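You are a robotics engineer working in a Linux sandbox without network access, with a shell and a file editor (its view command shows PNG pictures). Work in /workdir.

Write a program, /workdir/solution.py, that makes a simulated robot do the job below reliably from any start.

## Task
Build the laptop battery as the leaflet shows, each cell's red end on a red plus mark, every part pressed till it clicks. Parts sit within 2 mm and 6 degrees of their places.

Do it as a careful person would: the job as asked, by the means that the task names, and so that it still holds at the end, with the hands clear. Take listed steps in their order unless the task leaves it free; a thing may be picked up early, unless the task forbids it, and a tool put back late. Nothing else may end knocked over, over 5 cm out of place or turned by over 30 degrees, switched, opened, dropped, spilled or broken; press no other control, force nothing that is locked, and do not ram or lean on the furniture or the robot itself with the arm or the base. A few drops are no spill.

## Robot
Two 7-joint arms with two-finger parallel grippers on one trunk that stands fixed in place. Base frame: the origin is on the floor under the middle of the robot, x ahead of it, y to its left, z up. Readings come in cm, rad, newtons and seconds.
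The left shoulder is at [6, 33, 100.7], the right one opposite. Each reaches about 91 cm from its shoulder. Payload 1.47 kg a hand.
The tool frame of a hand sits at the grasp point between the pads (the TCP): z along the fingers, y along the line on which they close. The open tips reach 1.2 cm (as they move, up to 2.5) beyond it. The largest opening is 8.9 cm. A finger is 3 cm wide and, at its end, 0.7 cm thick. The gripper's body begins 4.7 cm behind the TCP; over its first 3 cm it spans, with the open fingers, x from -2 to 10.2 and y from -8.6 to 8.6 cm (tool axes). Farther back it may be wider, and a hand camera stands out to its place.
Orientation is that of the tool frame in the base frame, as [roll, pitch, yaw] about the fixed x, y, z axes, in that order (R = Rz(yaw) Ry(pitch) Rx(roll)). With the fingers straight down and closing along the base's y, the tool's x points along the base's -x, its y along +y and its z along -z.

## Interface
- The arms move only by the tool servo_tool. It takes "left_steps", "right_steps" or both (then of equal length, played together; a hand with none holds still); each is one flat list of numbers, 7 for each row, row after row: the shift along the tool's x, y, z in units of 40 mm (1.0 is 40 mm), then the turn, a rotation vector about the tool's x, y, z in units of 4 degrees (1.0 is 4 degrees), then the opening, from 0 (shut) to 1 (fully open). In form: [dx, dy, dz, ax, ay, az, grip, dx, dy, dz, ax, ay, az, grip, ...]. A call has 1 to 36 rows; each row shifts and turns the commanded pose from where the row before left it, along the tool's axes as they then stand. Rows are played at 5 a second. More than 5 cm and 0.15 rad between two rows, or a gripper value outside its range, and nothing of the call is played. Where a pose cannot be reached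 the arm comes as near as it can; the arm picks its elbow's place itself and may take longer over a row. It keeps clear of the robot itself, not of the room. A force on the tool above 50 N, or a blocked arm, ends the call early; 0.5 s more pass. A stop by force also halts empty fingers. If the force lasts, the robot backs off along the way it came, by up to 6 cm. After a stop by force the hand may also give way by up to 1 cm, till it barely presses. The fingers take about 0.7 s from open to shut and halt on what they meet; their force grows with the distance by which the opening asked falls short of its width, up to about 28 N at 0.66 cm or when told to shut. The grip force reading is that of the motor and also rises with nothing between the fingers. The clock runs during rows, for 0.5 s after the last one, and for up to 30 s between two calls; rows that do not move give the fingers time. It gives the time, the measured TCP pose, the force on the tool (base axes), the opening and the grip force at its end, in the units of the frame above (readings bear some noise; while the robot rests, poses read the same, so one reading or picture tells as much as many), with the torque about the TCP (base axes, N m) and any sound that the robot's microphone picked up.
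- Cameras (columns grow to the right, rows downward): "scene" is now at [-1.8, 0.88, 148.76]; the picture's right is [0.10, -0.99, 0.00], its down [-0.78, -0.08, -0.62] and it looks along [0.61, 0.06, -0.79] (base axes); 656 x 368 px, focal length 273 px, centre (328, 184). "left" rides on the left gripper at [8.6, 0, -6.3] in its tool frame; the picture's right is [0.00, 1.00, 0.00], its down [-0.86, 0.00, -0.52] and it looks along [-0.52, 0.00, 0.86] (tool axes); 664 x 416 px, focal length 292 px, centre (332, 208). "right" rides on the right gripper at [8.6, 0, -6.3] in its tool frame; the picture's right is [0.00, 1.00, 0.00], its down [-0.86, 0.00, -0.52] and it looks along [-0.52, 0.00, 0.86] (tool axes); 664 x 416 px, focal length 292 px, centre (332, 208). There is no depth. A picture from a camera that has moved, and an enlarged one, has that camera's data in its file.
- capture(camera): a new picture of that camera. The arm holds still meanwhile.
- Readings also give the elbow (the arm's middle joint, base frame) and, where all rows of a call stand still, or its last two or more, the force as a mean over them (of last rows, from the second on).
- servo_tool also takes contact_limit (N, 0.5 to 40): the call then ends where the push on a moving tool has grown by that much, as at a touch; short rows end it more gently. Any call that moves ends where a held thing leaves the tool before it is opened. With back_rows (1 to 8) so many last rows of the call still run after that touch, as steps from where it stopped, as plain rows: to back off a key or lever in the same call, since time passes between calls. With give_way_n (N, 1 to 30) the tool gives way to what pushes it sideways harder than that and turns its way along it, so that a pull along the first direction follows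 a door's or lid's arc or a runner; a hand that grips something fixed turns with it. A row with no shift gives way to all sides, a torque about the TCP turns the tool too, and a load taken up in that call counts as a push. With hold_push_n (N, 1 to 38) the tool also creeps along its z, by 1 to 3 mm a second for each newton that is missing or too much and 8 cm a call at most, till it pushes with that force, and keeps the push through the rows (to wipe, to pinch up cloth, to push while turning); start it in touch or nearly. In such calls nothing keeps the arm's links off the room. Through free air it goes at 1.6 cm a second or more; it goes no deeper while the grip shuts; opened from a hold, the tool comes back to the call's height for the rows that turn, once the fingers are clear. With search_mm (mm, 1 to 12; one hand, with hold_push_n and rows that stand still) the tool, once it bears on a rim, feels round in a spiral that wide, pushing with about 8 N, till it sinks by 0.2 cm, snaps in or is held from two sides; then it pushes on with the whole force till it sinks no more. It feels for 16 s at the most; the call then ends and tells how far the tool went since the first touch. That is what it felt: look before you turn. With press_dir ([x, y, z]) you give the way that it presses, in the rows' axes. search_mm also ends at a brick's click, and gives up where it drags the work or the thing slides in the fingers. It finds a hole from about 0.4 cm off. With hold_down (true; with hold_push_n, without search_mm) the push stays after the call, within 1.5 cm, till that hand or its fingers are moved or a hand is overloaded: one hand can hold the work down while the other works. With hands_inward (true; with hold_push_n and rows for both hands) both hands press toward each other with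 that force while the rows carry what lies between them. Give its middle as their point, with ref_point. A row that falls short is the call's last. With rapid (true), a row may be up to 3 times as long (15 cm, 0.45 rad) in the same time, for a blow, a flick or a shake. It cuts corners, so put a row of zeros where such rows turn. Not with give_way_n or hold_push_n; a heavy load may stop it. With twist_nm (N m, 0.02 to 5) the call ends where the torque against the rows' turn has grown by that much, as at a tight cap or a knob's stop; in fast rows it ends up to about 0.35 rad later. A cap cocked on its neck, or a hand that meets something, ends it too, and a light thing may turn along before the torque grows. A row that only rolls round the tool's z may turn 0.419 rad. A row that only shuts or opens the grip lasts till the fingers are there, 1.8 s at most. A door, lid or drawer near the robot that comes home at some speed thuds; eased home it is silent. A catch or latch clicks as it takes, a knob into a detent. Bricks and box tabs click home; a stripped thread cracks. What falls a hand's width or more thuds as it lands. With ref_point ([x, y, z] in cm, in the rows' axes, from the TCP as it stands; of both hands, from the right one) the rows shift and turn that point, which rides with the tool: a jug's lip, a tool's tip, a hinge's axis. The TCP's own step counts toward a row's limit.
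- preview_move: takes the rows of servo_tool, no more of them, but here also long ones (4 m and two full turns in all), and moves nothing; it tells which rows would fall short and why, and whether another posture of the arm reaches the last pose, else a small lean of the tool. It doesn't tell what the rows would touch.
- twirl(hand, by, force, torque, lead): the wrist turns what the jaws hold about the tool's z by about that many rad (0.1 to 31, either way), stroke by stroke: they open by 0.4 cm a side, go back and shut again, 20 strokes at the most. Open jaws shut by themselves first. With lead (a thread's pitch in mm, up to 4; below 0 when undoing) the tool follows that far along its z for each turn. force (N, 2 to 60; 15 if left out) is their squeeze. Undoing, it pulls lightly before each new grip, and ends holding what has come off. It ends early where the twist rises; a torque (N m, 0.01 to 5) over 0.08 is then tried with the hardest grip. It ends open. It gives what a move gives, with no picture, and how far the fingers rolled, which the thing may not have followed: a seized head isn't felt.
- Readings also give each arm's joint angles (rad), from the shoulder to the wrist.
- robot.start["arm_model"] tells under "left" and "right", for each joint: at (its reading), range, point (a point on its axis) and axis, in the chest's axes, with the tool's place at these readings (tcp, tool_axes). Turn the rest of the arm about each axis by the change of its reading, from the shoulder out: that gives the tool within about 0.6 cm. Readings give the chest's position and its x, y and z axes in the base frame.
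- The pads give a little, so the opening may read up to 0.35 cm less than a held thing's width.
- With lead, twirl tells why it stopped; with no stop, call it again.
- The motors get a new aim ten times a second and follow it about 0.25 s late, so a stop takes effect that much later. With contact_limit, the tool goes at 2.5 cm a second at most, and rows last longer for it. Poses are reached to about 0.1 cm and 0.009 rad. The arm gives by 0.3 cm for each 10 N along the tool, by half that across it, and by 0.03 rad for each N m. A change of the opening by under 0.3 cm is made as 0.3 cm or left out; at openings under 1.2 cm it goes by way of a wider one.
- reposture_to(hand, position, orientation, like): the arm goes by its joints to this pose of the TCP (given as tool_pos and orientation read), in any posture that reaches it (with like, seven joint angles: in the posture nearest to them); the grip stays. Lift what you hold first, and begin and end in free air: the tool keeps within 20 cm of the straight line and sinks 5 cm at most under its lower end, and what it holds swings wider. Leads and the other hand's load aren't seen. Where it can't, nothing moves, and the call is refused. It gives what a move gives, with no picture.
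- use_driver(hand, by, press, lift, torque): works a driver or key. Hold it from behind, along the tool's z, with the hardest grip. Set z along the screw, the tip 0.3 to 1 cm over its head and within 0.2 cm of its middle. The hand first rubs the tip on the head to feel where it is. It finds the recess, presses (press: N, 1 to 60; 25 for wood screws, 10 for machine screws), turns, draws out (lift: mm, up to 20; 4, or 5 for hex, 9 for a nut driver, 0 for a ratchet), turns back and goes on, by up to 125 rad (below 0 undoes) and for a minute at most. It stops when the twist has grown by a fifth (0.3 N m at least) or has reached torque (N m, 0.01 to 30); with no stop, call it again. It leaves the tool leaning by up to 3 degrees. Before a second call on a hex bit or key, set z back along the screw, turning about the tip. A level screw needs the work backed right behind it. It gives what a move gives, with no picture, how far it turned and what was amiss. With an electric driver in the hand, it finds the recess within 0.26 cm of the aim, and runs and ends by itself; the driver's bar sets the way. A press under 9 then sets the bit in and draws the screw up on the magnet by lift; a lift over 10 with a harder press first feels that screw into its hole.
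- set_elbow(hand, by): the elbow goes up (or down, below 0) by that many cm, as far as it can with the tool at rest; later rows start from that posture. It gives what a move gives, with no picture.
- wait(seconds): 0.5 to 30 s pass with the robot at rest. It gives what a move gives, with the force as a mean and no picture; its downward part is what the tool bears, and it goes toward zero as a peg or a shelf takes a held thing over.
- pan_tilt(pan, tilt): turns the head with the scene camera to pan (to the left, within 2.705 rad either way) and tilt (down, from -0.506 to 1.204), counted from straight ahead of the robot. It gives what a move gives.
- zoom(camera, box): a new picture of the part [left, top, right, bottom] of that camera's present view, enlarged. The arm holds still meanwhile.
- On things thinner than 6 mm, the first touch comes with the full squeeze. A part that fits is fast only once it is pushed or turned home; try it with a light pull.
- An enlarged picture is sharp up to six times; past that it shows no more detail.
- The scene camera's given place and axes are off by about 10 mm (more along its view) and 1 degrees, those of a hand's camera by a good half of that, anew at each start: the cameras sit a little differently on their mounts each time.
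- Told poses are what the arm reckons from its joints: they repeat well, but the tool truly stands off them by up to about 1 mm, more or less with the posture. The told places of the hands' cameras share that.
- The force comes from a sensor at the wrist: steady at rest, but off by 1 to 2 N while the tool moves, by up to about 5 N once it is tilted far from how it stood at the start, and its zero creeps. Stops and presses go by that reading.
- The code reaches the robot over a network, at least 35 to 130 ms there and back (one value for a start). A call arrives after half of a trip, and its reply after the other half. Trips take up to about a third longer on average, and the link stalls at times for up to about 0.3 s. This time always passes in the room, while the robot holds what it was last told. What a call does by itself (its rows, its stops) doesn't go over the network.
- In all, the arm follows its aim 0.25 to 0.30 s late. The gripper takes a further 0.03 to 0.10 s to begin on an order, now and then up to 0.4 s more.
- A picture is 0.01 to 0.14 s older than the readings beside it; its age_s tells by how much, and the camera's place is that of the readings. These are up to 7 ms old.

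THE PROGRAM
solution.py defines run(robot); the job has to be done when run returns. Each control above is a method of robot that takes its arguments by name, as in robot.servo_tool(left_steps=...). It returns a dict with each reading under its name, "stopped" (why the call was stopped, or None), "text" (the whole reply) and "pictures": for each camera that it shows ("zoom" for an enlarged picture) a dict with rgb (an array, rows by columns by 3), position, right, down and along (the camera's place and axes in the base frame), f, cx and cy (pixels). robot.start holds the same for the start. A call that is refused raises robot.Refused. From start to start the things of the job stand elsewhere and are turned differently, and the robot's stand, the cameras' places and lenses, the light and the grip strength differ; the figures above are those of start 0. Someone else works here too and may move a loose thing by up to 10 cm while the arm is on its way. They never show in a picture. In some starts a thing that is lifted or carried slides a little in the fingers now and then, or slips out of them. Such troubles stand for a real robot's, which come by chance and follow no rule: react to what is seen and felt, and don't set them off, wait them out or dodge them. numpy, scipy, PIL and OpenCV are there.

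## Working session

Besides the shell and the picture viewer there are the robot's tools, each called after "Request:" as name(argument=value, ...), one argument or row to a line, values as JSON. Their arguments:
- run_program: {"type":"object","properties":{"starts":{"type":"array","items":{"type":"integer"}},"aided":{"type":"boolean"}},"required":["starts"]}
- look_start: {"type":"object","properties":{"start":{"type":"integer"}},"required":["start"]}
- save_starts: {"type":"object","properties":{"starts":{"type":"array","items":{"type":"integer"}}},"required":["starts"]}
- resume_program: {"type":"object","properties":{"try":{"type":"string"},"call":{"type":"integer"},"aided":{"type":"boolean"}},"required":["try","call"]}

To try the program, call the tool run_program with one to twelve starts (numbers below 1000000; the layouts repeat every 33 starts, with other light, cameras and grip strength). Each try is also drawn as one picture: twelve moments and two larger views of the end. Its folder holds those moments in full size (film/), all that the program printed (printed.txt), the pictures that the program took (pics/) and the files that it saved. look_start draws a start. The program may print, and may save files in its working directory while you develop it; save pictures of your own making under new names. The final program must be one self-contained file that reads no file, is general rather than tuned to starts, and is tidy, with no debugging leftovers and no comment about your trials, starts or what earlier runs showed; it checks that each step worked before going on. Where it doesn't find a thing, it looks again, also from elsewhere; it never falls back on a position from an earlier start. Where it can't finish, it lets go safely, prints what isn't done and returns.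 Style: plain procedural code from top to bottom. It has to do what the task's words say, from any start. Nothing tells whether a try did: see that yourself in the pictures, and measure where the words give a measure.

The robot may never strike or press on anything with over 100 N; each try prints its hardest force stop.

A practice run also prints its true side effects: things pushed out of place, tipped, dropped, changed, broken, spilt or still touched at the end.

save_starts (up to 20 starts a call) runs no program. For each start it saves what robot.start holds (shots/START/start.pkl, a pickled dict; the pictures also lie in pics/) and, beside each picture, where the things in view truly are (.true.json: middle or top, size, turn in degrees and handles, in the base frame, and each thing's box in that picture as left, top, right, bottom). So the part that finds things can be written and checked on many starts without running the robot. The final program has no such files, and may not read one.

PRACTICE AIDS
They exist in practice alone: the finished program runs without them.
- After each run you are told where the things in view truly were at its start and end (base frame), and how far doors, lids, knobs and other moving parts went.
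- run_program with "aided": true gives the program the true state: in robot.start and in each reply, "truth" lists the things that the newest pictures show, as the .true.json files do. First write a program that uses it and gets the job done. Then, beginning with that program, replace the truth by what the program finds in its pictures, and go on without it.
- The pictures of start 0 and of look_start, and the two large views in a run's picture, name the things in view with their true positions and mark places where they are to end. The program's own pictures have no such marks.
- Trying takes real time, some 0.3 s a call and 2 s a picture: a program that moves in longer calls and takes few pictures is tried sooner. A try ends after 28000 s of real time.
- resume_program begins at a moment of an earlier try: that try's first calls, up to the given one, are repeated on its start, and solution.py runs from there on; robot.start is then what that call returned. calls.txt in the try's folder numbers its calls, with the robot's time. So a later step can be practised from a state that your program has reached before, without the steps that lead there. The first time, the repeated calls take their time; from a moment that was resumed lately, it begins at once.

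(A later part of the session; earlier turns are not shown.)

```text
truly, at the end (base frame, cm): control board middle [61.4, 3.5, 75.2], turned -91.0 degrees; yellow contact block middle [63.4, -26.0, 75.6], turned 136.0 degrees; battery cell middle [74.4, 34.7, 75.7], turned 165.0 degrees; battery cell middle [79.1, -20.5, 75.7], turned 36.0 degrees; battery cell middle [54.0, 22.9, 75.7], turned -32.0 degrees; battery cell middle [72.1, -26.8, 75.7], turned 26.0 degrees; battery cell middle [64.1, 22.6, 75.7], turned 38.0 degrees; battery cell middle [50.5, -0.4, 75.7], turned -53.0 degrees; battery lid middle [76.7, 2.0, 75.9], turned -90.0 degrees; grey battery foot middle [55.0, 14.5, 75.3], turned -7.0 degrees
]  pick ok sh 0.76 shift [0.06, -0.01, 0.0] open 1.6 None
[ 134]    STOPPED stopped in row 4 (left hand): the held thing left the tool; the commanded pose is now the measured one
[ 137]    TESTDROP 0.93 False [0.2, -0.3, 3.6]
[ 137]  insert LOST
[ 158] SURVEY False ce ce ce li ce ce fo bo ce bl fo 
[ 175] examine left board [61.4, 3.4, 75.2] v17 ERR [0.05, -0.07, 0.0] yaw -0 tilt 0/2 sh 0.65
[ 175]  plan NO PLAN
[ 194] examine left board [61.4, 3.4, 75.2] v21 ERR [0.04, -0.08, -0.01] yaw -1 tilt 0/1 sh 0.64
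[ 194]  plan NO PLAN
[ 214] examine left board [61.5, 3.4, 75.2] v25 ERR [0.05, -0.07, -0.0] yaw -0 tilt 0/2 sh 0.66
[ 214]  plan NO PLAN
[ 233] examine left board [61.4, 3.4, 75.2] v29 ERR [0.05, -0.07, -0.01] yaw -0 tilt 0/2 sh 0.67
[ 233]  plan NO PLAN
[ 252] examine left board [61.5, 3.4, 75.2] v33 ERR [0.07, -0.09, -0.02] yaw -0 tilt 0/1 sh 0.67
[ 252]  plan NO PLAN
[ 272] examine left board [61.5, 3.4, 75.2] v37 ERR [0.06, -0.07, -0.01] yaw -0 tilt 0/2 sh 0.66
[ 272]  plan NO PLAN
[ 291] examine left board [61.4, 3.4, 75.2] v41 ERR [0.04, -0.07, 0.03] yaw -1 tilt 0/1 sh 0.63
[ 291]  plan NO PLAN
[ 310] examine left board [61.4, 3.4, 75.2] v45 ERR [0.04, -0.07, 0.01] yaw -0 tilt 0/2 sh 0.67
[ 310]  plan NO PLAN
[ 328] examine left board [61.4, 3.4, 75.2] v49 ERR [0.05, -0.06, 0.01] yaw -1 tilt 0/1 sh 0.63
[ 328]  plan NO PLAN
[ 348] examine left board [61.4, 3.4, 75.2] v53 ERR [0.05, -0.07, 0.02] yaw -0 tilt 0/2 sh 0.68
[ 348]  plan NO PLAN
[ 366] examine left board [61.4, 3.4, 75.2] v57 ERR [0.04, -0.08, -0.03] yaw -0 tilt 0/2 sh 0.67
[ 366]  plan NO PLAN
[ 386] examine left board [61.4, 3.4, 75.2] v61 ERR [0.05, -0.08, 0.0] yaw -0 tilt 0/2 sh 0.68
[ 386]  plan NO PLAN
[ 405] examine left board [61.4, 3.4, 75.2] v65 ERR [0.05, -0.09, -0.04] yaw -0 tilt 0/2 sh 0.68
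[ 405]  plan NO PLAN
[ 423] examine left board [61.5, 3.4, 75.2] v69 ERR [0.06, -0.07, -0.01] yaw -0 tilt 0/2 sh 0.67
[ 423]  plan NO PLAN
[ 443] examine left board [61.5, 3.4, 75.2] v73 ERR [0.05, -0.07, -0.0] yaw -0 tilt 0/2 sh 0.66
[ 443]  plan NO PLAN
[ 462] examine left board [61.5, 3.4, 75.2] v77 ERR [0.06, -0.07, -0.01] yaw -0 tilt 0/2 sh 0.65
[ 462]  plan NO PLAN
[ 480] examine left board [61.4, 3.4, 75.2] v81 ERR [0.05, -0.08, -0.03] yaw -0 tilt 0/2 sh 0.68
[ 480]  plan NO PLAN
Not done: board, block, cell, cell, cell, cell, cell, cell, lid, foot, foot
real 747 s, cpu 91 {'reposture_to': [87.0, 324.0], 'servo_tool': [137.0, 202.0], 'capture': [27.0, 31.0], 'zoom': [69.0, 69.0]}

start 50: the program ran to its end; ended at 1792 s after 1207 calls; force stops 0; side effects: none; picture: runs/029_start50/film.png
truly, at the start (base frame, cm): control board middle [47.0, 9.0, 75.9], turned -90.0 degrees; yellow contact block middle [69.1, -12.4, 75.6], turned -89.0 degrees; battery cell middle [62.7, 39.7, 75.7], turned -28.0 degrees; battery cell middle [60.6, -21.4, 75.7], turned 79.0 degrees; battery cell middle [68.3, 24.9, 75.7], turned 170.0 degrees; battery cell middle [69.8, -18.4, 75.7], turned 126.0 degrees; battery cell middle [39.4, 20.3, 75.7], turned -101.0 degrees; battery cell middle [41.0, -16.9, 75.7], turned -117.0 degrees; battery lid middle [66.7, 7.0, 75.9], turned -90.0 degrees; grey battery foot middle [65.2, 32.7, 75.3], turned -44.0 degrees; grey battery foot middle [37.4, -8.0, 75.1], turned -9.0 degrees; battery work board middle [54.5, 7.0, 74.7], turned -90.0 degrees; battery shell middle [56.5, 7.0, 75.6], turned -90.0 degrees
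truly, at the end (base frame, cm): control board middle [56.5, 8.4, 75.5], turned -90.0 degrees; yellow contact block middle [56.5, -3.5, 75.9], turned -90.0 degrees; battery cell middle [54.4, 13.9, 76.1], turned -90.0 degrees; battery cell middle [58.7, 0.1, 76.0], turned -90.0 degrees; battery cell middle [54.4, 7.0, 76.1], turned -90.0 degrees; battery cell middle [57.1, -1.0, 77.1], turned -53.0 degrees; battery cell middle [58.6, 13.9, 76.1], turned -90.0 degrees; battery cell middle [58.6, 7.0, 76.1], turned -90.0 degrees; battery lid middle [66.7, 7.0, 75.9], turned -90.0 degrees; grey battery foot middle [65.2, 32.7, 75.3], turned -44.0 degrees; grey battery foot middle [37.4, -8.0, 75.1], turned -8.0 degrees; battery work board middle [54.5, 7.0, 74.7], turned -90.0 degrees; battery shell middle [56.5, 7.0, 75.6], turned -90.0 degrees
 seat [0.03, 0.01, 0.52] [0.9, 0.2, -0.5]
[ 912]  insert in
[ 920]   feel True over seat [0.06, -0.04, 0.53] [0.6, 0.8, 1.1]
[ 926]   press clicked [[-0.0, -0.0, 6.0], [-0.0, -0.0, 6.0], [-0.0, -1.0, 6.0]]
[ 940]  check v102 True [0.01, 0.01, 0.15] [0.0, 0.3, 0.1] sh 0.67 ERR [0.07, 0.1, 0.03] yaw 0 tilt 42/0
[ 940] == step 7 cell call 642
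[ 957] examine right cell [69.8, -18.3, 75.7] v106 ERR [-0.02, 0.06, -0.0] yaw -0 tilt 9/0 sh 0.87
[ 957]  plan right w1.8 gap0.6 lean0 roll0 tip[0.0, -0.0, -0.35]
[ 974]  pick ok sh 0.85 shift [-0.02, -0.01, 0.0] open 1.8 None
[ 996]    TESTDROP 0.85 True [9.1, 0.7, 4.0]
[ 996]  insert LOST
[1016] SURVEY False li fo ce ce fo 
[1021] examine left cell [56.1, 9.7, 76.8] v112 FAILED sh 0.20
[1042] SURVEY False fo li ce fo 
[1060] examine left cell [55.1, 1.7, 76.9] v119 FAILED sh 0.19
[1106] SURVEY True li fo ce ce fo 
[1114] examine left cell [56.0, 12.6, 76.8] v130 FAILED sh 0.28
[1136] SURVEY False fo li ce fo 
[1154] examine left cell [55.1, 1.7, 76.9] v137 FAILED sh 0.18
[1199] SURVEY True li fo ce ce fo 
[1207] examine left cell [56.2, 12.6, 76.8] v148 FAILED sh 0.28
[1229] SURVEY False fo li ce fo 
[1246] examine left cell [55.1, 1.7, 76.9] v155 FAILED sh 0.17
[1296] SURVEY True li fo ce ce fo 
[1305] examine left cell [56.3, 12.6, 76.8] v166 FAILED sh 0.28
[1327] SURVEY False fo li ce fo 
[1345] examine left cell [55.1, 1.7, 76.9] v173 FAILED sh 0.18
[1392] SURVEY True li fo ce fo 
[1409] examine left cell [55.2, 1.7, 76.9] v186 FAILED sh 0.18
[1430] SURVEY False fo li ce ce fo 
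[1439] examine left cell [56.4, 12.8, 76.8] v191 FAILED sh 0.28
[1488] SURVEY True li fo ce ce fo 
[1496] examine left cell [56.2, 12.6, 76.8] v202 FAILED sh 0.25
[1518] SURVEY False fo li ce fo 
[1535] examine left cell [55.1, 1.7, 76.9] v209 FAILED sh 0.18
[1578] SURVEY True li fo ce ce ce fo 
[1587] examine left cell [56.0, 9.5, 76.8] v220 FAILED sh 0.23
[1609] SURVEY False fo li ce fo 
[1625] examine left cell [55.1, 1.7, 76.9] v227 FAILED sh 0.19
[1673] SURVEY True li fo ce ce ce fo 
[1682] examine left cell [56.0, 9.5, 76.8] v238 FAILED sh 0.22
[1704] SURVEY False fo li ce ce fo 
[1712] examine left cell [56.1, 12.8, 76.8] v243 FAILED sh 0.29
[1758] SURVEY True li fo ce ce fo 
[1767] examine left cell [56.0, 12.6, 76.8] v254 FAILED sh 0.28
[1788] SURVEY False fo li ce fo 
Not done: cell, lid, foot, foot
real 2566 s, cpu 316 {'reposture_to': [315.0, 987.0], 'servo_tool': [619.0, 945.0], 'capture': [180.0, 188.0], 'zoom': [93.0, 98.0]}

start 51: the program ran to its end; ended at 1528 s after 970 calls; force stops 0; side effects: none; picture: runs/029_start51/film.png
truly, at the start (base frame, cm): control board middle [42.0, 4.0, 75.9], turned -90.0 degrees; yellow contact block middle [34.1, -7.1, 75.6], turned -33.0 degrees; battery cell middle [39.2, 28.7, 75.7], turned 117.0 degrees; battery cell middle [40.2, -25.7, 75.7], turned -17.0 degrees; battery cell middle [59.6, 22.2, 75.7], turned -28.0 degrees; battery cell middle [65.1, -17.9, 75.7], turned 110.0 degrees; battery cell middle [50.5, 27.1, 75.7], turned 41.0 degrees; battery cell middle [36.4, 1.0, 75.7], turned 179.0 degrees; battery lid middle [61.7, 2.0, 75.9], turned -90.0 degrees; grey battery foot middle [56.6, 33.3, 75.3], turned 30.0 degrees; grey battery foot middle [44.5, -10.4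, 75.3], turned 1.0 degrees; battery shell middle [51.5, 2.0, 75.6], turned -90.0 degrees; battery work board middle [49.5, 2.0, 74.7], turned -90.0 degrees; battery leaflet middle [81.8, -4.7, 87.3], turned -90.0 degrees
truly, at the end (base frame, cm): yellow contact block middle [51.6, -8.5, 75.9], turned -90.0 degrees; battery lid middle [51.6, 2.0, 77.1], turned -90.0 degrees; grey battery foot middle [51.6, -6.6, 77.8], turned 90.0 degrees; grey battery foot middle [51.5, 10.6, 77.8], turned 90.0 degrees; battery work board middle [49.5, 2.0, 74.7], turned -90.0 degrees; battery shell middle [51.6, 2.0, 75.6], turned -90.0 degrees
 gap0.6 lean2 roll2 tip[0.0, 0.0, 0.76]
[1223]  pick ok sh 0.82 shift [0.03, -0.02, 0.01] open 2.0 None
[1228]  held v116 [-0.02, 0.04, 0.09] [1.5, 0.1, 0.1] sh 0.99/0.99 ERR [-0.03, 0.08, 0.12] yaw 0 tilt 2/1 off [-0.0, 0.05, -0.06]
[1234]   feel True over seat [0.04, 0.02, 0.1] [0.4, 0.0, 0.8]
[1237]  insert in
[1244]   feel True over seat [0.03, -0.03, 0.11] [0.0, -0.1, 1.2]
[1256]   press clicked [[-3.0, 2.0, 20.0], [-2.0, 1.0, 21.0], [-3.0, 2.0, 22.0]]
[1271]  check v118 True [0.06, 0.03, 0.09] [0.1, -0.0, 0.1] sh 0.84 ERR [-0.03, -0.01, 0.11] yaw 0 tilt 0/0
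[1271] == step 9 foot call 807
[1288] examine right foot [44.5, -10.4, 75.3] v123 ERR [0.05, -0.01, -0.03] yaw -0 tilt 0/0 sh 0.92
[1288]  plan right w1.6 gap0.6 lean0 roll0 tip[0.0, -0.0, -0.12]
[1306]  pick ok sh 0.89 shift [-0.02, 0.02, 0.0] open 1.56 None
[1316]  held v124 [-0.04, -0.0, -0.0] [0.0, -0.8, 0.0] sh 0.97/0.97 ERR [0.05, -0.06, -0.08] yaw 0 tilt 0/1 off [0.0, -0.06, -0.03]
[1322]   feel True over seat [0.05, -0.03, -0.02] [-1.1, 0.5, 0.1]
[1325]  insert in
[1333]   feel True over seat [0.03, -0.01, 0.11] [-1.0, 0.4, 0.2]
[1343]   press clicked [[-2.0, -2.0, 14.0], [-3.0, -3.0, 16.0], [-3.0, -3.0, 17.0]]
[1357]  check v126 True [-0.01, 0.04, -0.03] [0.5, -0.2, 0.1] sh 0.87 ERR [0.08, -0.01, -0.01] yaw 0 tilt 0/1
[1357] == step 10 foot call 863
[1374] examine left foot [56.6, 33.4, 75.3] v131 ERR [-0.03, 0.06, -0.0] yaw -1 tilt 0/0 sh 0.92
[1374]  plan left w1.6 gap0.6 lean0 roll0 tip[0.0, 0.0, -0.12]
[1391]  pick ok sh 0.93 shift [-0.02, -0.01, 0.0] open 1.56 None
[1403]    TESTDROP 0.85 True [2.6, 2.8, 6.1]
[1420]  insert LOST
[1437] SURVEY False fo 
[1460] examine left foot [54.3, -0.5, 77.8] v140 ERR [-0.1, 0.07, 0.02] yaw 0 tilt 0/0 sh 0.88
[1460]  plan left w2.4 gap0.6 lean0 roll0 tip[-0.0, -1.0, -0.02]
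[1478]  pick ok sh 0.95 shift [0.05, -0.01, 0.0] open 2.32 None
[1482]  held v141 [0.07, 0.07, 0.02] [-0.3, -0.0, 0.1] sh 0.93/0.98 ERR [-0.03, 0.03, 0.0] yaw 0 tilt 0/0 off [-0.05, 0.07, -0.01]
[1488]   feel True over seat [0.05, -0.01, 0.05] [0.1, 0.4, 1.5]
[1490]  insert in
[1500]   feel True over seat [0.07, -0.02, 0.09] [-0.4, 0.4, 1.3]
[1510]   press clicked [[-2.0, 2.0, 15.0], [-2.0, 2.0, 16.0], [-3.0, 2.0, 18.0]]
[1524]  check v143 True [0.03, -0.0, 0.05] [0.4, 0.1, 0.0] sh 0.88 ERR [-0.16, 0.03, 0.13] yaw 0 tilt 0/0
The battery is built.
real 2083 s, cpu 127 {'reposture_to': [176.0, 560.0], 'servo_tool': [635.0, 1195.0], 'capture': [48.0, 52.0], 'zoom': [111.0, 119.0]}

start 52: the program ran to its end; ended at 1132 s after 809 calls; force stops 0; side effects: none; picture: runs/029_start52/film.png
truly, at the start (base frame, cm): control board middle [52.0, 9.0, 75.9], turned -90.0 degrees; yellow contact block middle [43.2, -5.6, 75.6], turned 59.0 degrees; battery cell middle [56.8, 39.6, 75.7], turned -115.0 degrees; battery cell middle [66.9, -20.6, 75.7], turned 63.0 degrees; battery cell middle [71.5, 29.4, 75.7], turned 166.0 degrees; battery cell middle [73.1, -12.8, 75.7], turned 148.0 degrees; battery cell middle [51.8, 25.7, 75.7], turned -57.0 degrees; battery cell middle [60.1, -19.3, 75.7], turned 65.0 degrees; battery lid middle [71.7, 7.0, 75.9], turned -90.0 degrees; grey battery foot middle [58.6, 21.7, 75.3], turned -162.0 degrees; grey battery foot middle [51.7, -16.6, 75.3], turned -19.0 degrees; battery work board middle [59.5, 7.0, 74.7], turned -90.0 degrees; battery shell middle [61.5, 7.0, 75.6], turned -90.0 degrees
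truly, at the end (base frame, cm): yellow contact block middle [61.6, -3.5, 75.9], turned -90.0 degrees; battery lid middle [61.6, 7.0, 77.1], turned -90.0 degrees; grey battery foot middle [61.6, 15.6, 77.8], turned -90.0 degrees; grey battery foot middle [61.6, -1.6, 77.8], turned -90.0 degrees; battery work board middle [59.5, 7.0, 74.7], turned -90.0 degrees; battery shell middle [61.6, 7.0, 75.6], turned -90.0 degrees
.4] v89 ERR [-0.01, -0.13, -0.03] yaw -0 tilt 0/1 sh 0.90
[ 897]  plan left w2.0 gap0.6 lean1 roll-1 tip[-0.0, 0.0, 0.76]
[ 912]  pick ok sh 0.96 shift [0.04, -0.01, 0.0] open 2.0 None
[ 916]  held v90 [0.11, 0.12, 0.07] [-2.1, -0.4, -0.1] sh 0.99/0.99 ERR [0.13, -0.23, 0.06] yaw -0 tilt 1/2 off [0.13, -0.13, -0.01]
[ 921]   feel True over seat [-0.01, -0.06, 0.74] [0.7, -1.3, 2.6]
[ 927]   EASE to 0.26  [[-0.0, 1.0, 6.0], [-1.0, 1.0, 8.0], [-2.0, 1.0, 10.0]]
[ 932]   feel True over seat [-0.06, -0.04, 0.42] [1.7, -1.6, 2.3]
[ 936]   EASE to -0.00  [[0.0, -1.0, 5.0], [-1.0, 1.0, 7.0], [-2.0, 0.0, 8.0]]
[ 940]  insert in
[ 947]   feel True over seat [-0.04, -0.01, 0.12] [0.8, -1.1, 2.6]
[ 959]   press clicked [[-2.0, 1.0, 20.0], [-3.0, 2.0, 22.0], [-4.0, 2.0, 24.0]]
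[ 972]  check v92 True [0.02, 0.05, 0.1] [0.7, -0.0, 0.0] sh 0.87 ERR [-0.06, -0.13, -0.01] yaw -0 tilt 0/1
[ 972] == step 9 foot call 697
[ 987] examine left foot [58.6, 21.6, 75.2] v97 ERR [0.04, -0.14, -0.15] yaw -0 tilt 0/0 sh 0.90
[ 987]  plan left w1.6 gap0.3 lean0 roll-0 tip[0.5, -0.0, -0.1]
[1005]  pick ok sh 0.88 shift [-0.01, 0.02, 0.0] open 1.51 None
[1014]  held v98 [0.0, -0.1, 0.01] [-0.0, -0.9, -0.0] sh 1.00/1.00 ERR [0.09, -0.01, -0.05] yaw -0 tilt 1/1 off [0.1, -0.01, 0.01]
[1019]   feel True over seat [0.05, 0.0, 0.13] [0.9, -0.5, 2.8]
[1022]  insert in
[1029]   feel True over seat [-0.0, -0.02, 0.09] [1.0, -0.8, 3.3]
[1037]   press clicked [[-2.0, 1.0, 14.0], [-1.0, 1.0, 14.0], [-4.0, 2.0, 19.0]]
[1049]  check v100 True [0.06, 0.05, -0.01] [-0.0, 0.1, -0.2] sh 0.91 ERR [-0.04, -0.08, -0.07] yaw -0 tilt 0/0
[1049] == step 10 foot call 751
[1065] examine right foot [51.6, -16.4, 75.4] v105 ERR [-0.09, 0.15, 0.05] yaw 1 tilt 0/0 sh 0.86
[1065]  plan right w1.6 gap0.6 lean0 roll0 tip[0.0, 0.0, -0.12]
[1082]  pick ok sh 0.93 shift [0.02, -0.03, 0.0] open 1.57 None
[1090]  held v106 [0.06, -0.08, -0.03] [-0.0, -0.5, -0.1] sh 0.96/0.96 ERR [-0.14, 0.18, -0.03] yaw 0 tilt 0/0 off [-0.08, 0.03, 0.01]
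[1096]   feel True over seat [0.06, -0.03, 0.07] [-0.5, -0.1, 0.5]
[1098]  insert in
[1106]   feel True over seat [0.03, -0.0, 0.08] [-0.1, 0.1, 0.6]
[1116]   press clicked [[-3.0, -3.0, 17.0], [-4.0, -3.0, 18.0], [-4.0, -2.0, 18.0]]
[1128]  check v108 True [-0.03, 0.06, -0.07] [0.6, 0.1, 0.3] sh 0.86 ERR [-0.19, 0.17, -0.07] yaw 0 tilt 0/1
The battery is built.
real 1609 s, cpu 91 {'reposture_to': [132.0, 399.0], 'servo_tool': [553.0, 972.0], 'capture': [31.0, 32.0], 'zoom': [93.0, 94.0]}
```

```bash
cd /workdir; ls; wc -l src/*; cat mk.sh; cat /tmp/ed.py
```

```text
__pycache__
dev
mk.sh
pics
runs
shots
solution.py
src
start0
  124 src/a_head.py
  119 src/b_arm.py
   86 src/c_cam.py
   53 src/collect.py
  104 src/d_travel.py
  144 src/e_cal.py
  140 src/f_see.py
  136 src/g_map.py
  133 src/h_look.py
  171 src/i_plan.py
  297 src/j_act.py
  116 src/z_dev.py
   36 src/z_exp.py
 1659 total
#!/bin/sh
# mk.sh [dev [RESUME [STOP [SPARE]]]]
cd /workdir/src
cat a_head.py b_arm.py c_cam.py d_travel.py e_cal.py f_see.py g_map.py h_look.py i_plan.py j_act.py > ../solution.py
if [ -n "$1" ]; then cat z_dev.py >> ../solution.py; echo "RESUME, STOP, SPARE, DROP, SEED = ${2:-None}, ${3:-99}, ${4:-5}, ${5:-0}, ${6:-0}" >> ../solution.py; fi
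python3 -m py_compile ../solution.py && wc -l ../solution.py
def sub(f,a,b):
    s=open('/workdir/src/'+f).read(); assert s.count(a)==1,(f,a,s.count(a)); open('/workdir/src/'+f,'w').write(s.replace(a,b))
def func(f,name,new):
    import re
    s=open('/workdir/src/'+f).read()
    m=re.search(r'^def %s\(.*?(?=^def |^# ---|\Z)'%name,s,re.S|re.M); assert m,(f,name)
    tail='\n\n\n' if new and m.end()<len(s) else '\n' if new else ''
    open('/workdir/src/'+f,'w').write(s[:m.start()]+new.strip('\n')+tail+s[m.end():])
```

```bash
cd /workdir; cat src/a_head.py src/b_arm.py src/c_cam.py src/d_travel.py
```

```text
"""Builds the laptop battery in the leaflet's order: control board, contact block,
far row of cells, near row of cells, lid, two feet.

Lengths are in cm and poses are 4x4 matrices.  A part's x runs along its length to its
marked end (plug, fins, red cap, triangle) and its z is up.  The tray's frame lies on the
work board under the tray's middle, with x toward the contact block.
"""
import itertools

import cv2
import numpy as np
from scipy.ndimage import correlate1d, gaussian_filter1d, minimum_filter1d
from scipy.optimize import least_squares
from scipy.spatial.transform import Rotation

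HANDS = ("left", "right")
FULL_OPENING = 8.88
CAMERA_PITCH = 31.2
ROUGH_BENCH_HEIGHT = 75.0

# The kit, as half sizes.
HALF = {"board": (6.45, 0.8, 0.4), "block": (1.4, 0.8, 0.8), "cell": (3.25, 0.9, 0.9),
        "lid": (11.3, 3.4, 0.65), "foot": (1.2, 0.8, 0.55),
        "tray": (11.3, 3.4, 0.6), "riser": (5.0, 0.45, 0.35)}
RIDGE_HALF, RIDGE_MIDDLE = (5.5, 1.0, 0.45), (0, 0, 1.1)
TRAY_FLOOR = 0.3
PLUS_MARKS = np.array([(x + 2.37, y + 0.07, TRAY_FLOOR) for y in (2.1, -2.1) for x in (-6.9, 0.0, 6.9)])

# The middles of the seated parts in the tray's frame, in the leaflet's order.
SEATS = {"board": [(-1.4, 0.0, 0.7)], "block": [(10.5, 0.0, 1.1)],
         "cell": [(x, y, 1.25) for y in (2.1, -2.1) for x in (-6.9, 0.0, 6.9)],
         "lid": [(0.0, 0.0, 1.85)], "foot": [(-8.6, 0.0, 3.05), (8.6, 0.0, 3.05)]}

# Where the fingers may be on a part that goes into its seat: lowest corner, least and most x.
SEAT_GRIP = {"board": (-0.25, 1.4, 1.4), "block": (0.35, -0.5, 0.5), "cell": (-0.32, -1.0, 1.0),
             "lid": (0.8, -4.0, 4.0), "foot": (-0.1, -0.5, 0.5)}
# Where the long parts are taken, as middle and half sizes: the lid's ridge and the board's shield.
GRIP_BOX = {"lid": (RIDGE_MIDDLE, RIDGE_HALF), "board": ((0, 0, 0), (3.0, 0.8, 0.4))}
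# The sine of the sideways tilt from which the board counts as tipped.
TIPPED = 0.25
# How high over its seat a part rests before it is pressed.
PROUD = {"board": 0.12, "block": 0.12, "cell": 0.57, "lid": 0.12, "foot": 0.12}
HOVER, APPROACH, RELAY_COST = 3.0, 5.0, 3.0
HARDEST_PRESS = 36.0

# The work board and what is fixed on it, in the tray's frame: x from, x to, y from, y to, top.
WORK_BOARD = (-35.0, 35.0, -18.5, 14.5, 0.0)
RISER, RISER_MIDDLE = (-7.0, 3.0, -9.95, -9.05, 0.7), (-2.0, -9.5, 0.35)
STUDS = [(x - 0.3, x + 0.3, y - 0.2, y + 0.2, 0.4)
         for x in (-22.9, -18.1, 18.1, 22.9) for y in (-7.0, -5.1, -1.5, 0.4, 4.0, 5.9)]
TRAY_WALLS = [(-11.3, 11.3, 3.1, 3.4, 1.2), (-11.3, 11.3, -3.4, -3.1, 1.2), (-11.3, -11.0, -3.4, 3.4, 1.2)]
TRAY_HOLDERS = [(x - 1.2, x + 1.2, y - 1.0, y + 1.0, 1.0) for x in (-10.8, 10.8) for y in (-3.1, 3.1)]
TRAY_POSTS = [(x - 0.3, x + 0.3, y - 0.15, y + 0.15, 1.2) for x in (-9.3, -4.55, -2.4, 2.4, 4.55, 9.3) for y in (-1, 1)]
TRAY_PLATES = [(x - 0.2, x + 0.2, y - 0.6, y + 0.6, 1.6) for x in (-10.4, -3.45, 3.45, 10.4) for y in (-2.1, 2.1)]
FITTINGS = [WORK_BOARD, RISER, *STUDS, (-11.3, 11.3, -3.4, 3.4, TRAY_FLOOR),
            *TRAY_WALLS, *TRAY_HOLDERS, *TRAY_POSTS, *TRAY_PLATES]
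TABLE_LEVEL = -0.8
LEAFLET_SLOPE, LEAFLET_HEIGHT = 1.8, 25.0
BENCH, MAP_CELL = (-48.0, 48.0, -22.0, 38.0), 0.1

now = {}        # the newest readings
clicks = []     # the clicks heard from the part in work
arms = {}       # kinematic model of each arm
aim = {}        # commanded tool pose of each hand
jaws = {}       # commanded opening of each hand
mount = {}      # told camera pose in each tool frame
lens = {}       # true camera pose in each told camera frame
white = {}      # colour of the work board in each camera
tray = {}       # tray pose as each hand reckons it
world = {}      # work board frame, leaflet, loose parts and seated parts


# ---------------------------------------------------------------- poses

def pose(position=(0, 0, 0), turn=None):
    result = np.eye(4)
    result[:3, 3] = position
    if turn is not None:
        result[:3, :3] = turn
    return result


def turned(axes, degrees):
    """A pure turn about the named axes, each taken as the turns before it left them."""
    return pose(turn=Rotation.from_euler(axes.upper(), degrees, degrees=True).as_matrix())


def nudge(six):
    return pose(six[:3], Rotation.from_rotvec(six[3:]).as_matrix())


def inverse(frame):
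    return np.linalg.inv(frame)


def apply(frame, points):
    return np.asarray(points, float) @ frame[:3, :3].T + frame[:3, 3]


def raised(frame, by):
    return pose((0, 0, by)) @ frame


def heading(vector):
    return np.degrees(np.arctan2(vector[1], vector[0]))


def angle(a, b):
    return np.degrees(np.arccos(np.clip(np.dot(a, b), -1, 1)))


def tool_turn(yaw, pitch=0.0, roll=0.0):
    """Fingers down with the camera's side toward yaw; a positive pitch lifts that side."""
    return turned("zxy", [yaw, 180 + roll, pitch])


def grid(*axes):
    return np.array(list(itertools.product(*axes)), float)


def corners(half):
    return grid((-1, 1), (-1, 1), (-1, 1)) * half


# ---------------------------------------------------------------- arm kinematics

def load_arms(start):
    chest = pose(start["chest position"], np.array(start["chest axes"]).T)
    for hand in HANDS:
        model = start["arm_model"][hand]
        axes = np.array(model["axis"]) @ chest[:3, :3].T
        arms[hand] = {"at": np.array(model["at"]), "range": np.array(model["range"]),
                      "point": apply(chest, model["point"]),
                      "axis": axes / np.linalg.norm(axes, axis=1, keepdims=True),
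                      "tool": chest @ pose(model["tcp"], np.array(model["tool_axes"]).T)}


def forward(hand, joints):
    """The tool's pose and the Jacobian (turns weighted as 30 cm a radian)."""
    arm = arms[hand]
    turns = Rotation.from_rotvec(arm["axis"] * (joints - arm["at"])[:, None]).as_matrix()
    chain, points, axes = np.eye(4), [], []
    for turn, point, axis in zip(turns, arm["point"], arm["axis"]):
        points.append(apply(chain, point))
        axes.append(chain[:3, :3] @ axis)
        chain = chain @ pose(point - turn @ point, turn)
    tool, axes = chain @ arm["tool"], np.array(axes)
    return tool, np.vstack([np.cross(axes, tool[:3, 3] - points).T, 30 * axes.T])


def posture(hand, goal):
    """Joint angles with the elbow up and room to every limit, or None."""
    arm = arms[hand]
    wrist = apply(goal, (0, 0, -24.7)) - arm["point"][0]
    if not 22 < np.linalg.norm(wrist) < 73:
        return None
    swing = np.arctan2(wrist[1], wrist[0]) * np.sign(arm["axis"][0][2])
    moving = [0, 1, 3, 4, 5, 6]
    for upper_arm_roll in (0.0, -0.4, 0.4):
        joints = np.array([swing, 0.5, upper_arm_roll, 1.6, 0.0, 1.1, 0.0])
        tool, jacobian = forward(hand, joints)
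        joints[6] = np.arctan2(np.cross(tool[:3, 0], goal[:3, 0]) @ jacobian[3:, 6] / 30,
                               tool[:3, 0] @ goal[:3, 0])
        for _ in range(25):
            tool, jacobian = forward(hand, joints)
            twist = Rotation.from_matrix(goal[:3, :3] @ tool[:3, :3].T).as_rotvec()
            error = np.r_[goal[:3, 3] - tool[:3, 3], 30 * twist]
            if np.linalg.norm(error) < 0.02:
                break
            jacobian = jacobian[:, moving]
            step = np.linalg.solve(jacobian.T @ jacobian + 0.5 * np.eye(6), jacobian.T @ error)
            joints[moving] += step * min(1.0, 0.4 / np.abs(step).max())
        else:
            return None
        joints[6] = (joints[6] + np.pi) % (2 * np.pi) - np.pi
        if joints[3] < 0.68:
            return None
        low, high = arm["range"].T
        if np.all((joints > low + 0.15) & (joints < high - 0.15)) and joints[5] > 0.2:
            return joints
    return None


# ---------------------------------------------------------------- moving

def take_readings(reply):
    now.update(reply)
    heard = str(reply.get("heard"))
    if "snap" in heard or "click" in heard:
        clicks.append(reply["clock"])
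    if "pop" in heard:
        clicks.clear()
    return reply


def read_tool(hand):
    turn = Rotation.from_euler("xyz", now[hand + "_orientation"]).as_matrix()
    return pose(now[hand + "_tool_pos"], turn)


def servo(robot, hand, goal, step=1.5, **options):
    """Moves in a straight line from the commanded pose; tells whether it got there."""
    start = aim[hand]
    shift = goal[:3, 3] - start[:3, 3]
    twist = Rotation.from_matrix(start[:3, :3].T @ goal[:3, :3]).as_rotvec()
    count = int(np.clip(np.ceil(max(np.linalg.norm(shift) / step, np.linalg.norm(twist) / 0.07)), 1, 36))
    rows = []
    for row in range(count):
        axes = (start @ nudge(np.r_[0, 0, 0, twist * row / count]))[:3, :3]
        rows += [*(axes.T @ shift / count / 4), *(np.degrees(twist) / count / 4), jaws[hand] / FULL_OPENING]
    reply = take_readings(robot.servo_tool(**{hand + "_steps": [float(v) for v in rows]}, **options))
    if not reply["stopped"]:
        aim[hand] = goal
        return True
    reached = read_tool(hand)
    part = np.clip((reached[:3, 3] - start[:3, 3]) @ shift / max(shift @ shift, 1e-9), 0, 1)
    aim[hand] = pose(part * shift) @ start @ nudge(np.r_[0, 0, 0, twist * part])
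    if np.linalg.norm(aim[hand][:3, 3] - reached[:3, 3]) > 0.3:
        aim[hand] = reached
    return False


def feel(robot, hand, goal, step=0.15):
    """Moves slowly toward the goal; tells whether it touched something on the way."""
    return not servo(robot, hand, goal, step=step, contact_limit=3.5)


def set_jaws(robot, hand, opening):
    jaws[hand] = opening
    servo(robot, hand, aim[hand])


def reposture(robot, hand, goal, joints):
    angles = Rotation.from_matrix(goal[:3, :3]).as_euler("xyz")
    try:
        reply = take_readings(robot.reposture_to(hand=hand, position=goal[:3, 3].tolist(),
                                                 orientation=angles.tolist(), like=joints.tolist()))
    except robot.Refused:
        return False
    aim[hand] = read_tool(hand) if reply["stopped"] else goal
    return not reply["stopped"]


# ---------------------------------------------------------------- pictures

def tip_reach(opening):
    """How far the finger tips stand beyond the tool's origin at this opening."""
    return float(np.interp(opening, (0, 1.6, 2.2, 3.1, 4.5, 6.7, 8.9), (2.48, 2.53, 2.53, 2.5, 2.38, 1.96, 1.24)))


def told_camera(picture):
    axes = np.stack([picture["right"], picture["down"], picture["along"]], axis=1)
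    return pose(picture["position"], Rotation.from_matrix(axes).as_matrix())


def project(view, points):
    local = apply(inverse(view["camera"]), points)
    return local[..., :2] / np.maximum(local[..., 2:], 0.5) * view["f"] + view["centre"]


def sample(image, pixels, outside=0):
    pixels = (pixels - 0.5).astype(np.float32)
    return cv2.remap(image, pixels[..., 0], pixels[..., 1], cv2.INTER_LINEAR, borderValue=outside)


def finger_mask(view, opening):
    """1 where the fingers and their links leave the picture free."""
    free = np.ones(view["rgb"].shape[:2], np.uint8)
    tip, gap = tip_reach(opening), opening / 2
    for side in (-1, 1):
        plate = grid((-1.68, 1.68), (gap - 0.08, gap + 0.75), (tip + 0.06, tip - 4.2))
        back = grid((-1.0, 1.0), (gap, gap + 1.4), (tip - 0.8, tip - 4.2))
        links = np.vstack([grid((-1.7, 1.7), (gap - 0.08, gap + 1.7), (tip - 3.9,)),
                           grid((-1.7, 1.7), (0.3, gap + 5.5), (tip - 7.0,))])
        for shape in (plate, back, links):
            pixels = project(view, apply(view["tool"], shape * (1, side, 1)))
            cv2.fillConvexPoly(free, cv2.convexHull(np.round(pixels - 0.5).astype(np.int32)), 0)
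    return free


def photograph(robot, hand, points=None):
    """A picture from the hand, enlarged round the given points, with its camera's true pose."""
    servo(robot, hand, aim[hand])
    whole = robot.start["pictures"][hand]
    if points is None:
        picture = take_readings(robot.capture(camera=hand))["pictures"][hand]
    else:
        size = np.array(whole["rgb"].shape[1::-1], float)
        pixels = project({"camera": aim[hand] @ mount[hand] @ lens[hand], "f": whole["f"],
                          "centre": (whole["cx"], whole["cy"])}, points)
        half = size / 2 * np.clip((np.ptp(pixels, axis=0) / size).max(), 0.2, 0.98)
        middle = np.clip((pixels.min(axis=0) + pixels.max(axis=0)) / 2, half, size - half)
        box = np.r_[middle - half, middle + half].tolist()
        picture = take_readings(robot.zoom(camera=hand, box=box))["pictures"]["zoom"]
    told = told_camera(picture)
    view = {"rgb": picture["rgb"].astype(np.float32) / white[hand], "f": picture["f"],
            "centre": (picture["cx"], picture["cy"]), "told": told, "hand": hand,
            "camera": told @ lens[hand], "tool": told @ inverse(mount[hand])}
    view["free"] = finger_mask(view, now[hand + "_opening"])
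    return view


def top_view(view, frame, span, cell):
    """The picture laid out on the frame's xy plane: colours, validity and each pixel's xy."""
    xs, ys = (np.arange(low + cell / 2, high, cell) for low, high in (span[:2], span[2:]))
    xy = np.stack(np.meshgrid(xs, ys), axis=-1)
    pixels = project(view, apply(frame, np.dstack([xy, np.zeros(xy.shape[:2])])))
    shrink = cell * view["f"] / abs(view["camera"][2, 3] - frame[2, 3])
    image = sample(cv2.GaussianBlur(view["rgb"], (0, 0), max(0.4, 0.4 * shrink)), pixels)
    return image, sample(view["free"].astype(np.float32), pixels) > 0.99, xy


def blobs(mask, cell, least, most):
    """The connected patches of the mask with an area between least and most (cm2)."""
    count, labels, stats, _ = cv2.connectedComponentsWithStats(mask.astype(np.uint8))
    return [labels == k for k in range(1, count) if least < stats[k, cv2.CC_STAT_AREA] * cell ** 2 < most]


def morph(mask, operation, size, cell):
    pixels = 2 * int(size / cell / 2) + 1
    kernel = cv2.getStructuringElement(cv2.MORPH_ELLIPSE, (pixels, pixels))
    return cv2.morphologyEx(mask.astype(np.uint8), operation, kernel) > 0


def is_red(image):
    red, green, blue = np.moveaxis(image, -1, 0)
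    return (red > 1.6 * green + 0.03) & (red > 1.6 * blue + 0.03)


def finger_points(opening, width=None):
    """Points on the fingers (tool frame), with the stretch that they cross in closing to the width."""
    tip, gap = tip_reach(opening), opening / 2
    inner = gap if width is None else width / 2 + 0.1
    finger = np.vstack([grid(np.linspace(-1.6, 1.6, 9), (inner, gap, gap + 0.33, gap + 0.65), (tip,)),
                        grid((-1.6, 1.6), (gap, gap + 0.65), tip - np.array([0.5, 1.0, 2.0, 3.0])),
                        grid(np.linspace(-1.0, 1.0, 5), (gap + 1.0, gap + 1.3), (tip - 0.9,))])
    return np.vstack([finger, finger * (1, -1, 1)])


def body_points(opening):
    """Points a little outside the finger links, the gripper's body, the camera and the wrist."""
    tip, gap = tip_reach(opening), opening / 2
    return np.vstack([grid((-2.0, 2.0), (-gap - 2.0, gap + 2.0), (tip - 3.7,)),
                      grid((-2.3, 2.3), (-gap - 6.2, gap + 6.2), (tip - 6.5,)),
                      grid((-2.5, 2.0, 6.5, 10.8), (-4.5, -1.5, 1.5, 4.5), (-4.2,)),
                      grid((-4.5, 11.2), (-5.0, 0.0, 5.0), (-9.0, -13.0)),
                      grid((-6.0, 0.0, 6.0), (-6.0, 0.0, 6.0), (-18.0, -24.0))])


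def cargo_points(kind, held):
    steps = [np.linspace(-half, half, int(2 * half) + 2) for half in HALF[kind]]
    return apply(held, grid(steps[0], steps[1], steps[2][[0, -1]]))


def way_through(hand, stops, step):
    """Tool poses on the way through these postures, with no joint turning more than the step between two."""
    legs = [np.linspace(a, b, int(np.abs(a - b).max() / step) + 2)[1:] for a, b in zip(stops, stops[1:])]
    return [forward(hand, angles)[0] for angles in np.vstack(legs)]


def travel(robot, hand, goal, cargo=np.zeros((0, 3))):
    """Goes by the joints to the goal, on a way that keeps the hand and its load off everything."""
    joints = posture(hand, goal)
    if joints is None:
        return False
    if "bench" not in world:
        return reposture(robot, hand, goal, joints)
    heights = widened(height_map(), 0.5)
    points = np.vstack([finger_points(now[hand + "_opening"]), body_points(now[hand + "_opening"]), cargo])
    start = aim[hand]
    needed = min(0.3, headroom(heights, apply(start, points)).min() - 0.2)
    if headroom(heights, apply(goal, points)).min() < 0.3:
        return False
    routes = [[], [pose(goal[:3, 3], start[:3, :3])]]
    for shift in ((0, 0, 3), (-6, 0, 3), (-6, 0, 9), (-14, 0, 6), (-14, 0, 14)):
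        routes += [[pose(shift) @ start], [pose(shift) @ goal], [pose(shift) @ start, pose(shift) @ goal]]
    for route in routes:
        stops = [np.array(now[hand + "_joint angles"]), *(posture(hand, stop) for stop in route), joints]
        if any(stop is None for stop in stops):
            continue
        if any(headroom(heights, apply(tool, points)).min() < needed for tool in way_through(hand, stops, 0.05)):
            continue
        if len(cargo):
            # A part is carried slowly, so that it stays near if it should fall.
            carried = all(servo(robot, hand, tool) for tool in way_through(hand, stops, 0.4))
            return carried and reposture(robot, hand, goal, joints)
        return all(reposture(robot, hand, stop, angles) for stop, angles in zip(route + [goal], stops[1:]))
    return False


def park(robot, hand):
    side = 1 if hand == "left" else -1
    goal = pose(arms[hand]["point"][0] + (30, 2 * side, -2)) @ tool_turn(0)
    if np.linalg.norm(aim[hand] - goal) > 0.01 and not travel(robot, hand, goal):
        raise RuntimeError(f"the {hand} arm cannot be drawn back")


def take_over(robot, hand):
    """Draws the other arm back, so that this one has the bench to itself."""
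    park(robot, HANDS[1 - HANDS.index(hand)])
    world["hand"] = hand


def hands_in_turn():
    """Both hands, the one that is over the bench first."""
    return sorted(HANDS, key=lambda hand: hand != world["hand"])


def span(hand, point):
    return np.linalg.norm((point - arms[hand]["point"][0])[:2])


def look_down(robot, hand, target, height, yaws):
    """Brings the camera straight over the target, with the first yaw that the arm can take."""
    for pitch in (CAMERA_PITCH, 18.0):
        for yaw in yaws:
            turn = tool_turn(yaw, pitch)
            if travel(robot, hand, pose(target + (0, 0, height) - apply(turn, mount[hand][:3, 3])) @ turn):
                return True
    return False


def look_from(robot, hand, target, distance, yaws, pitch=0.0):
    """Points the camera at the target from one of these sides, leaning the hand to reach."""
    outward = heading(target - arms[hand]["point"][0])
    for lean in (0, 8, 16, 24, 32):
        for yaw in yaws:
            turn = turned("zyz", [outward, -lean, -outward]) @ tool_turn(yaw, pitch)
            if travel(robot, hand, pose(target - apply(turn @ mount[hand], (0, 0, distance))) @ turn):
                return True
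    return False
```

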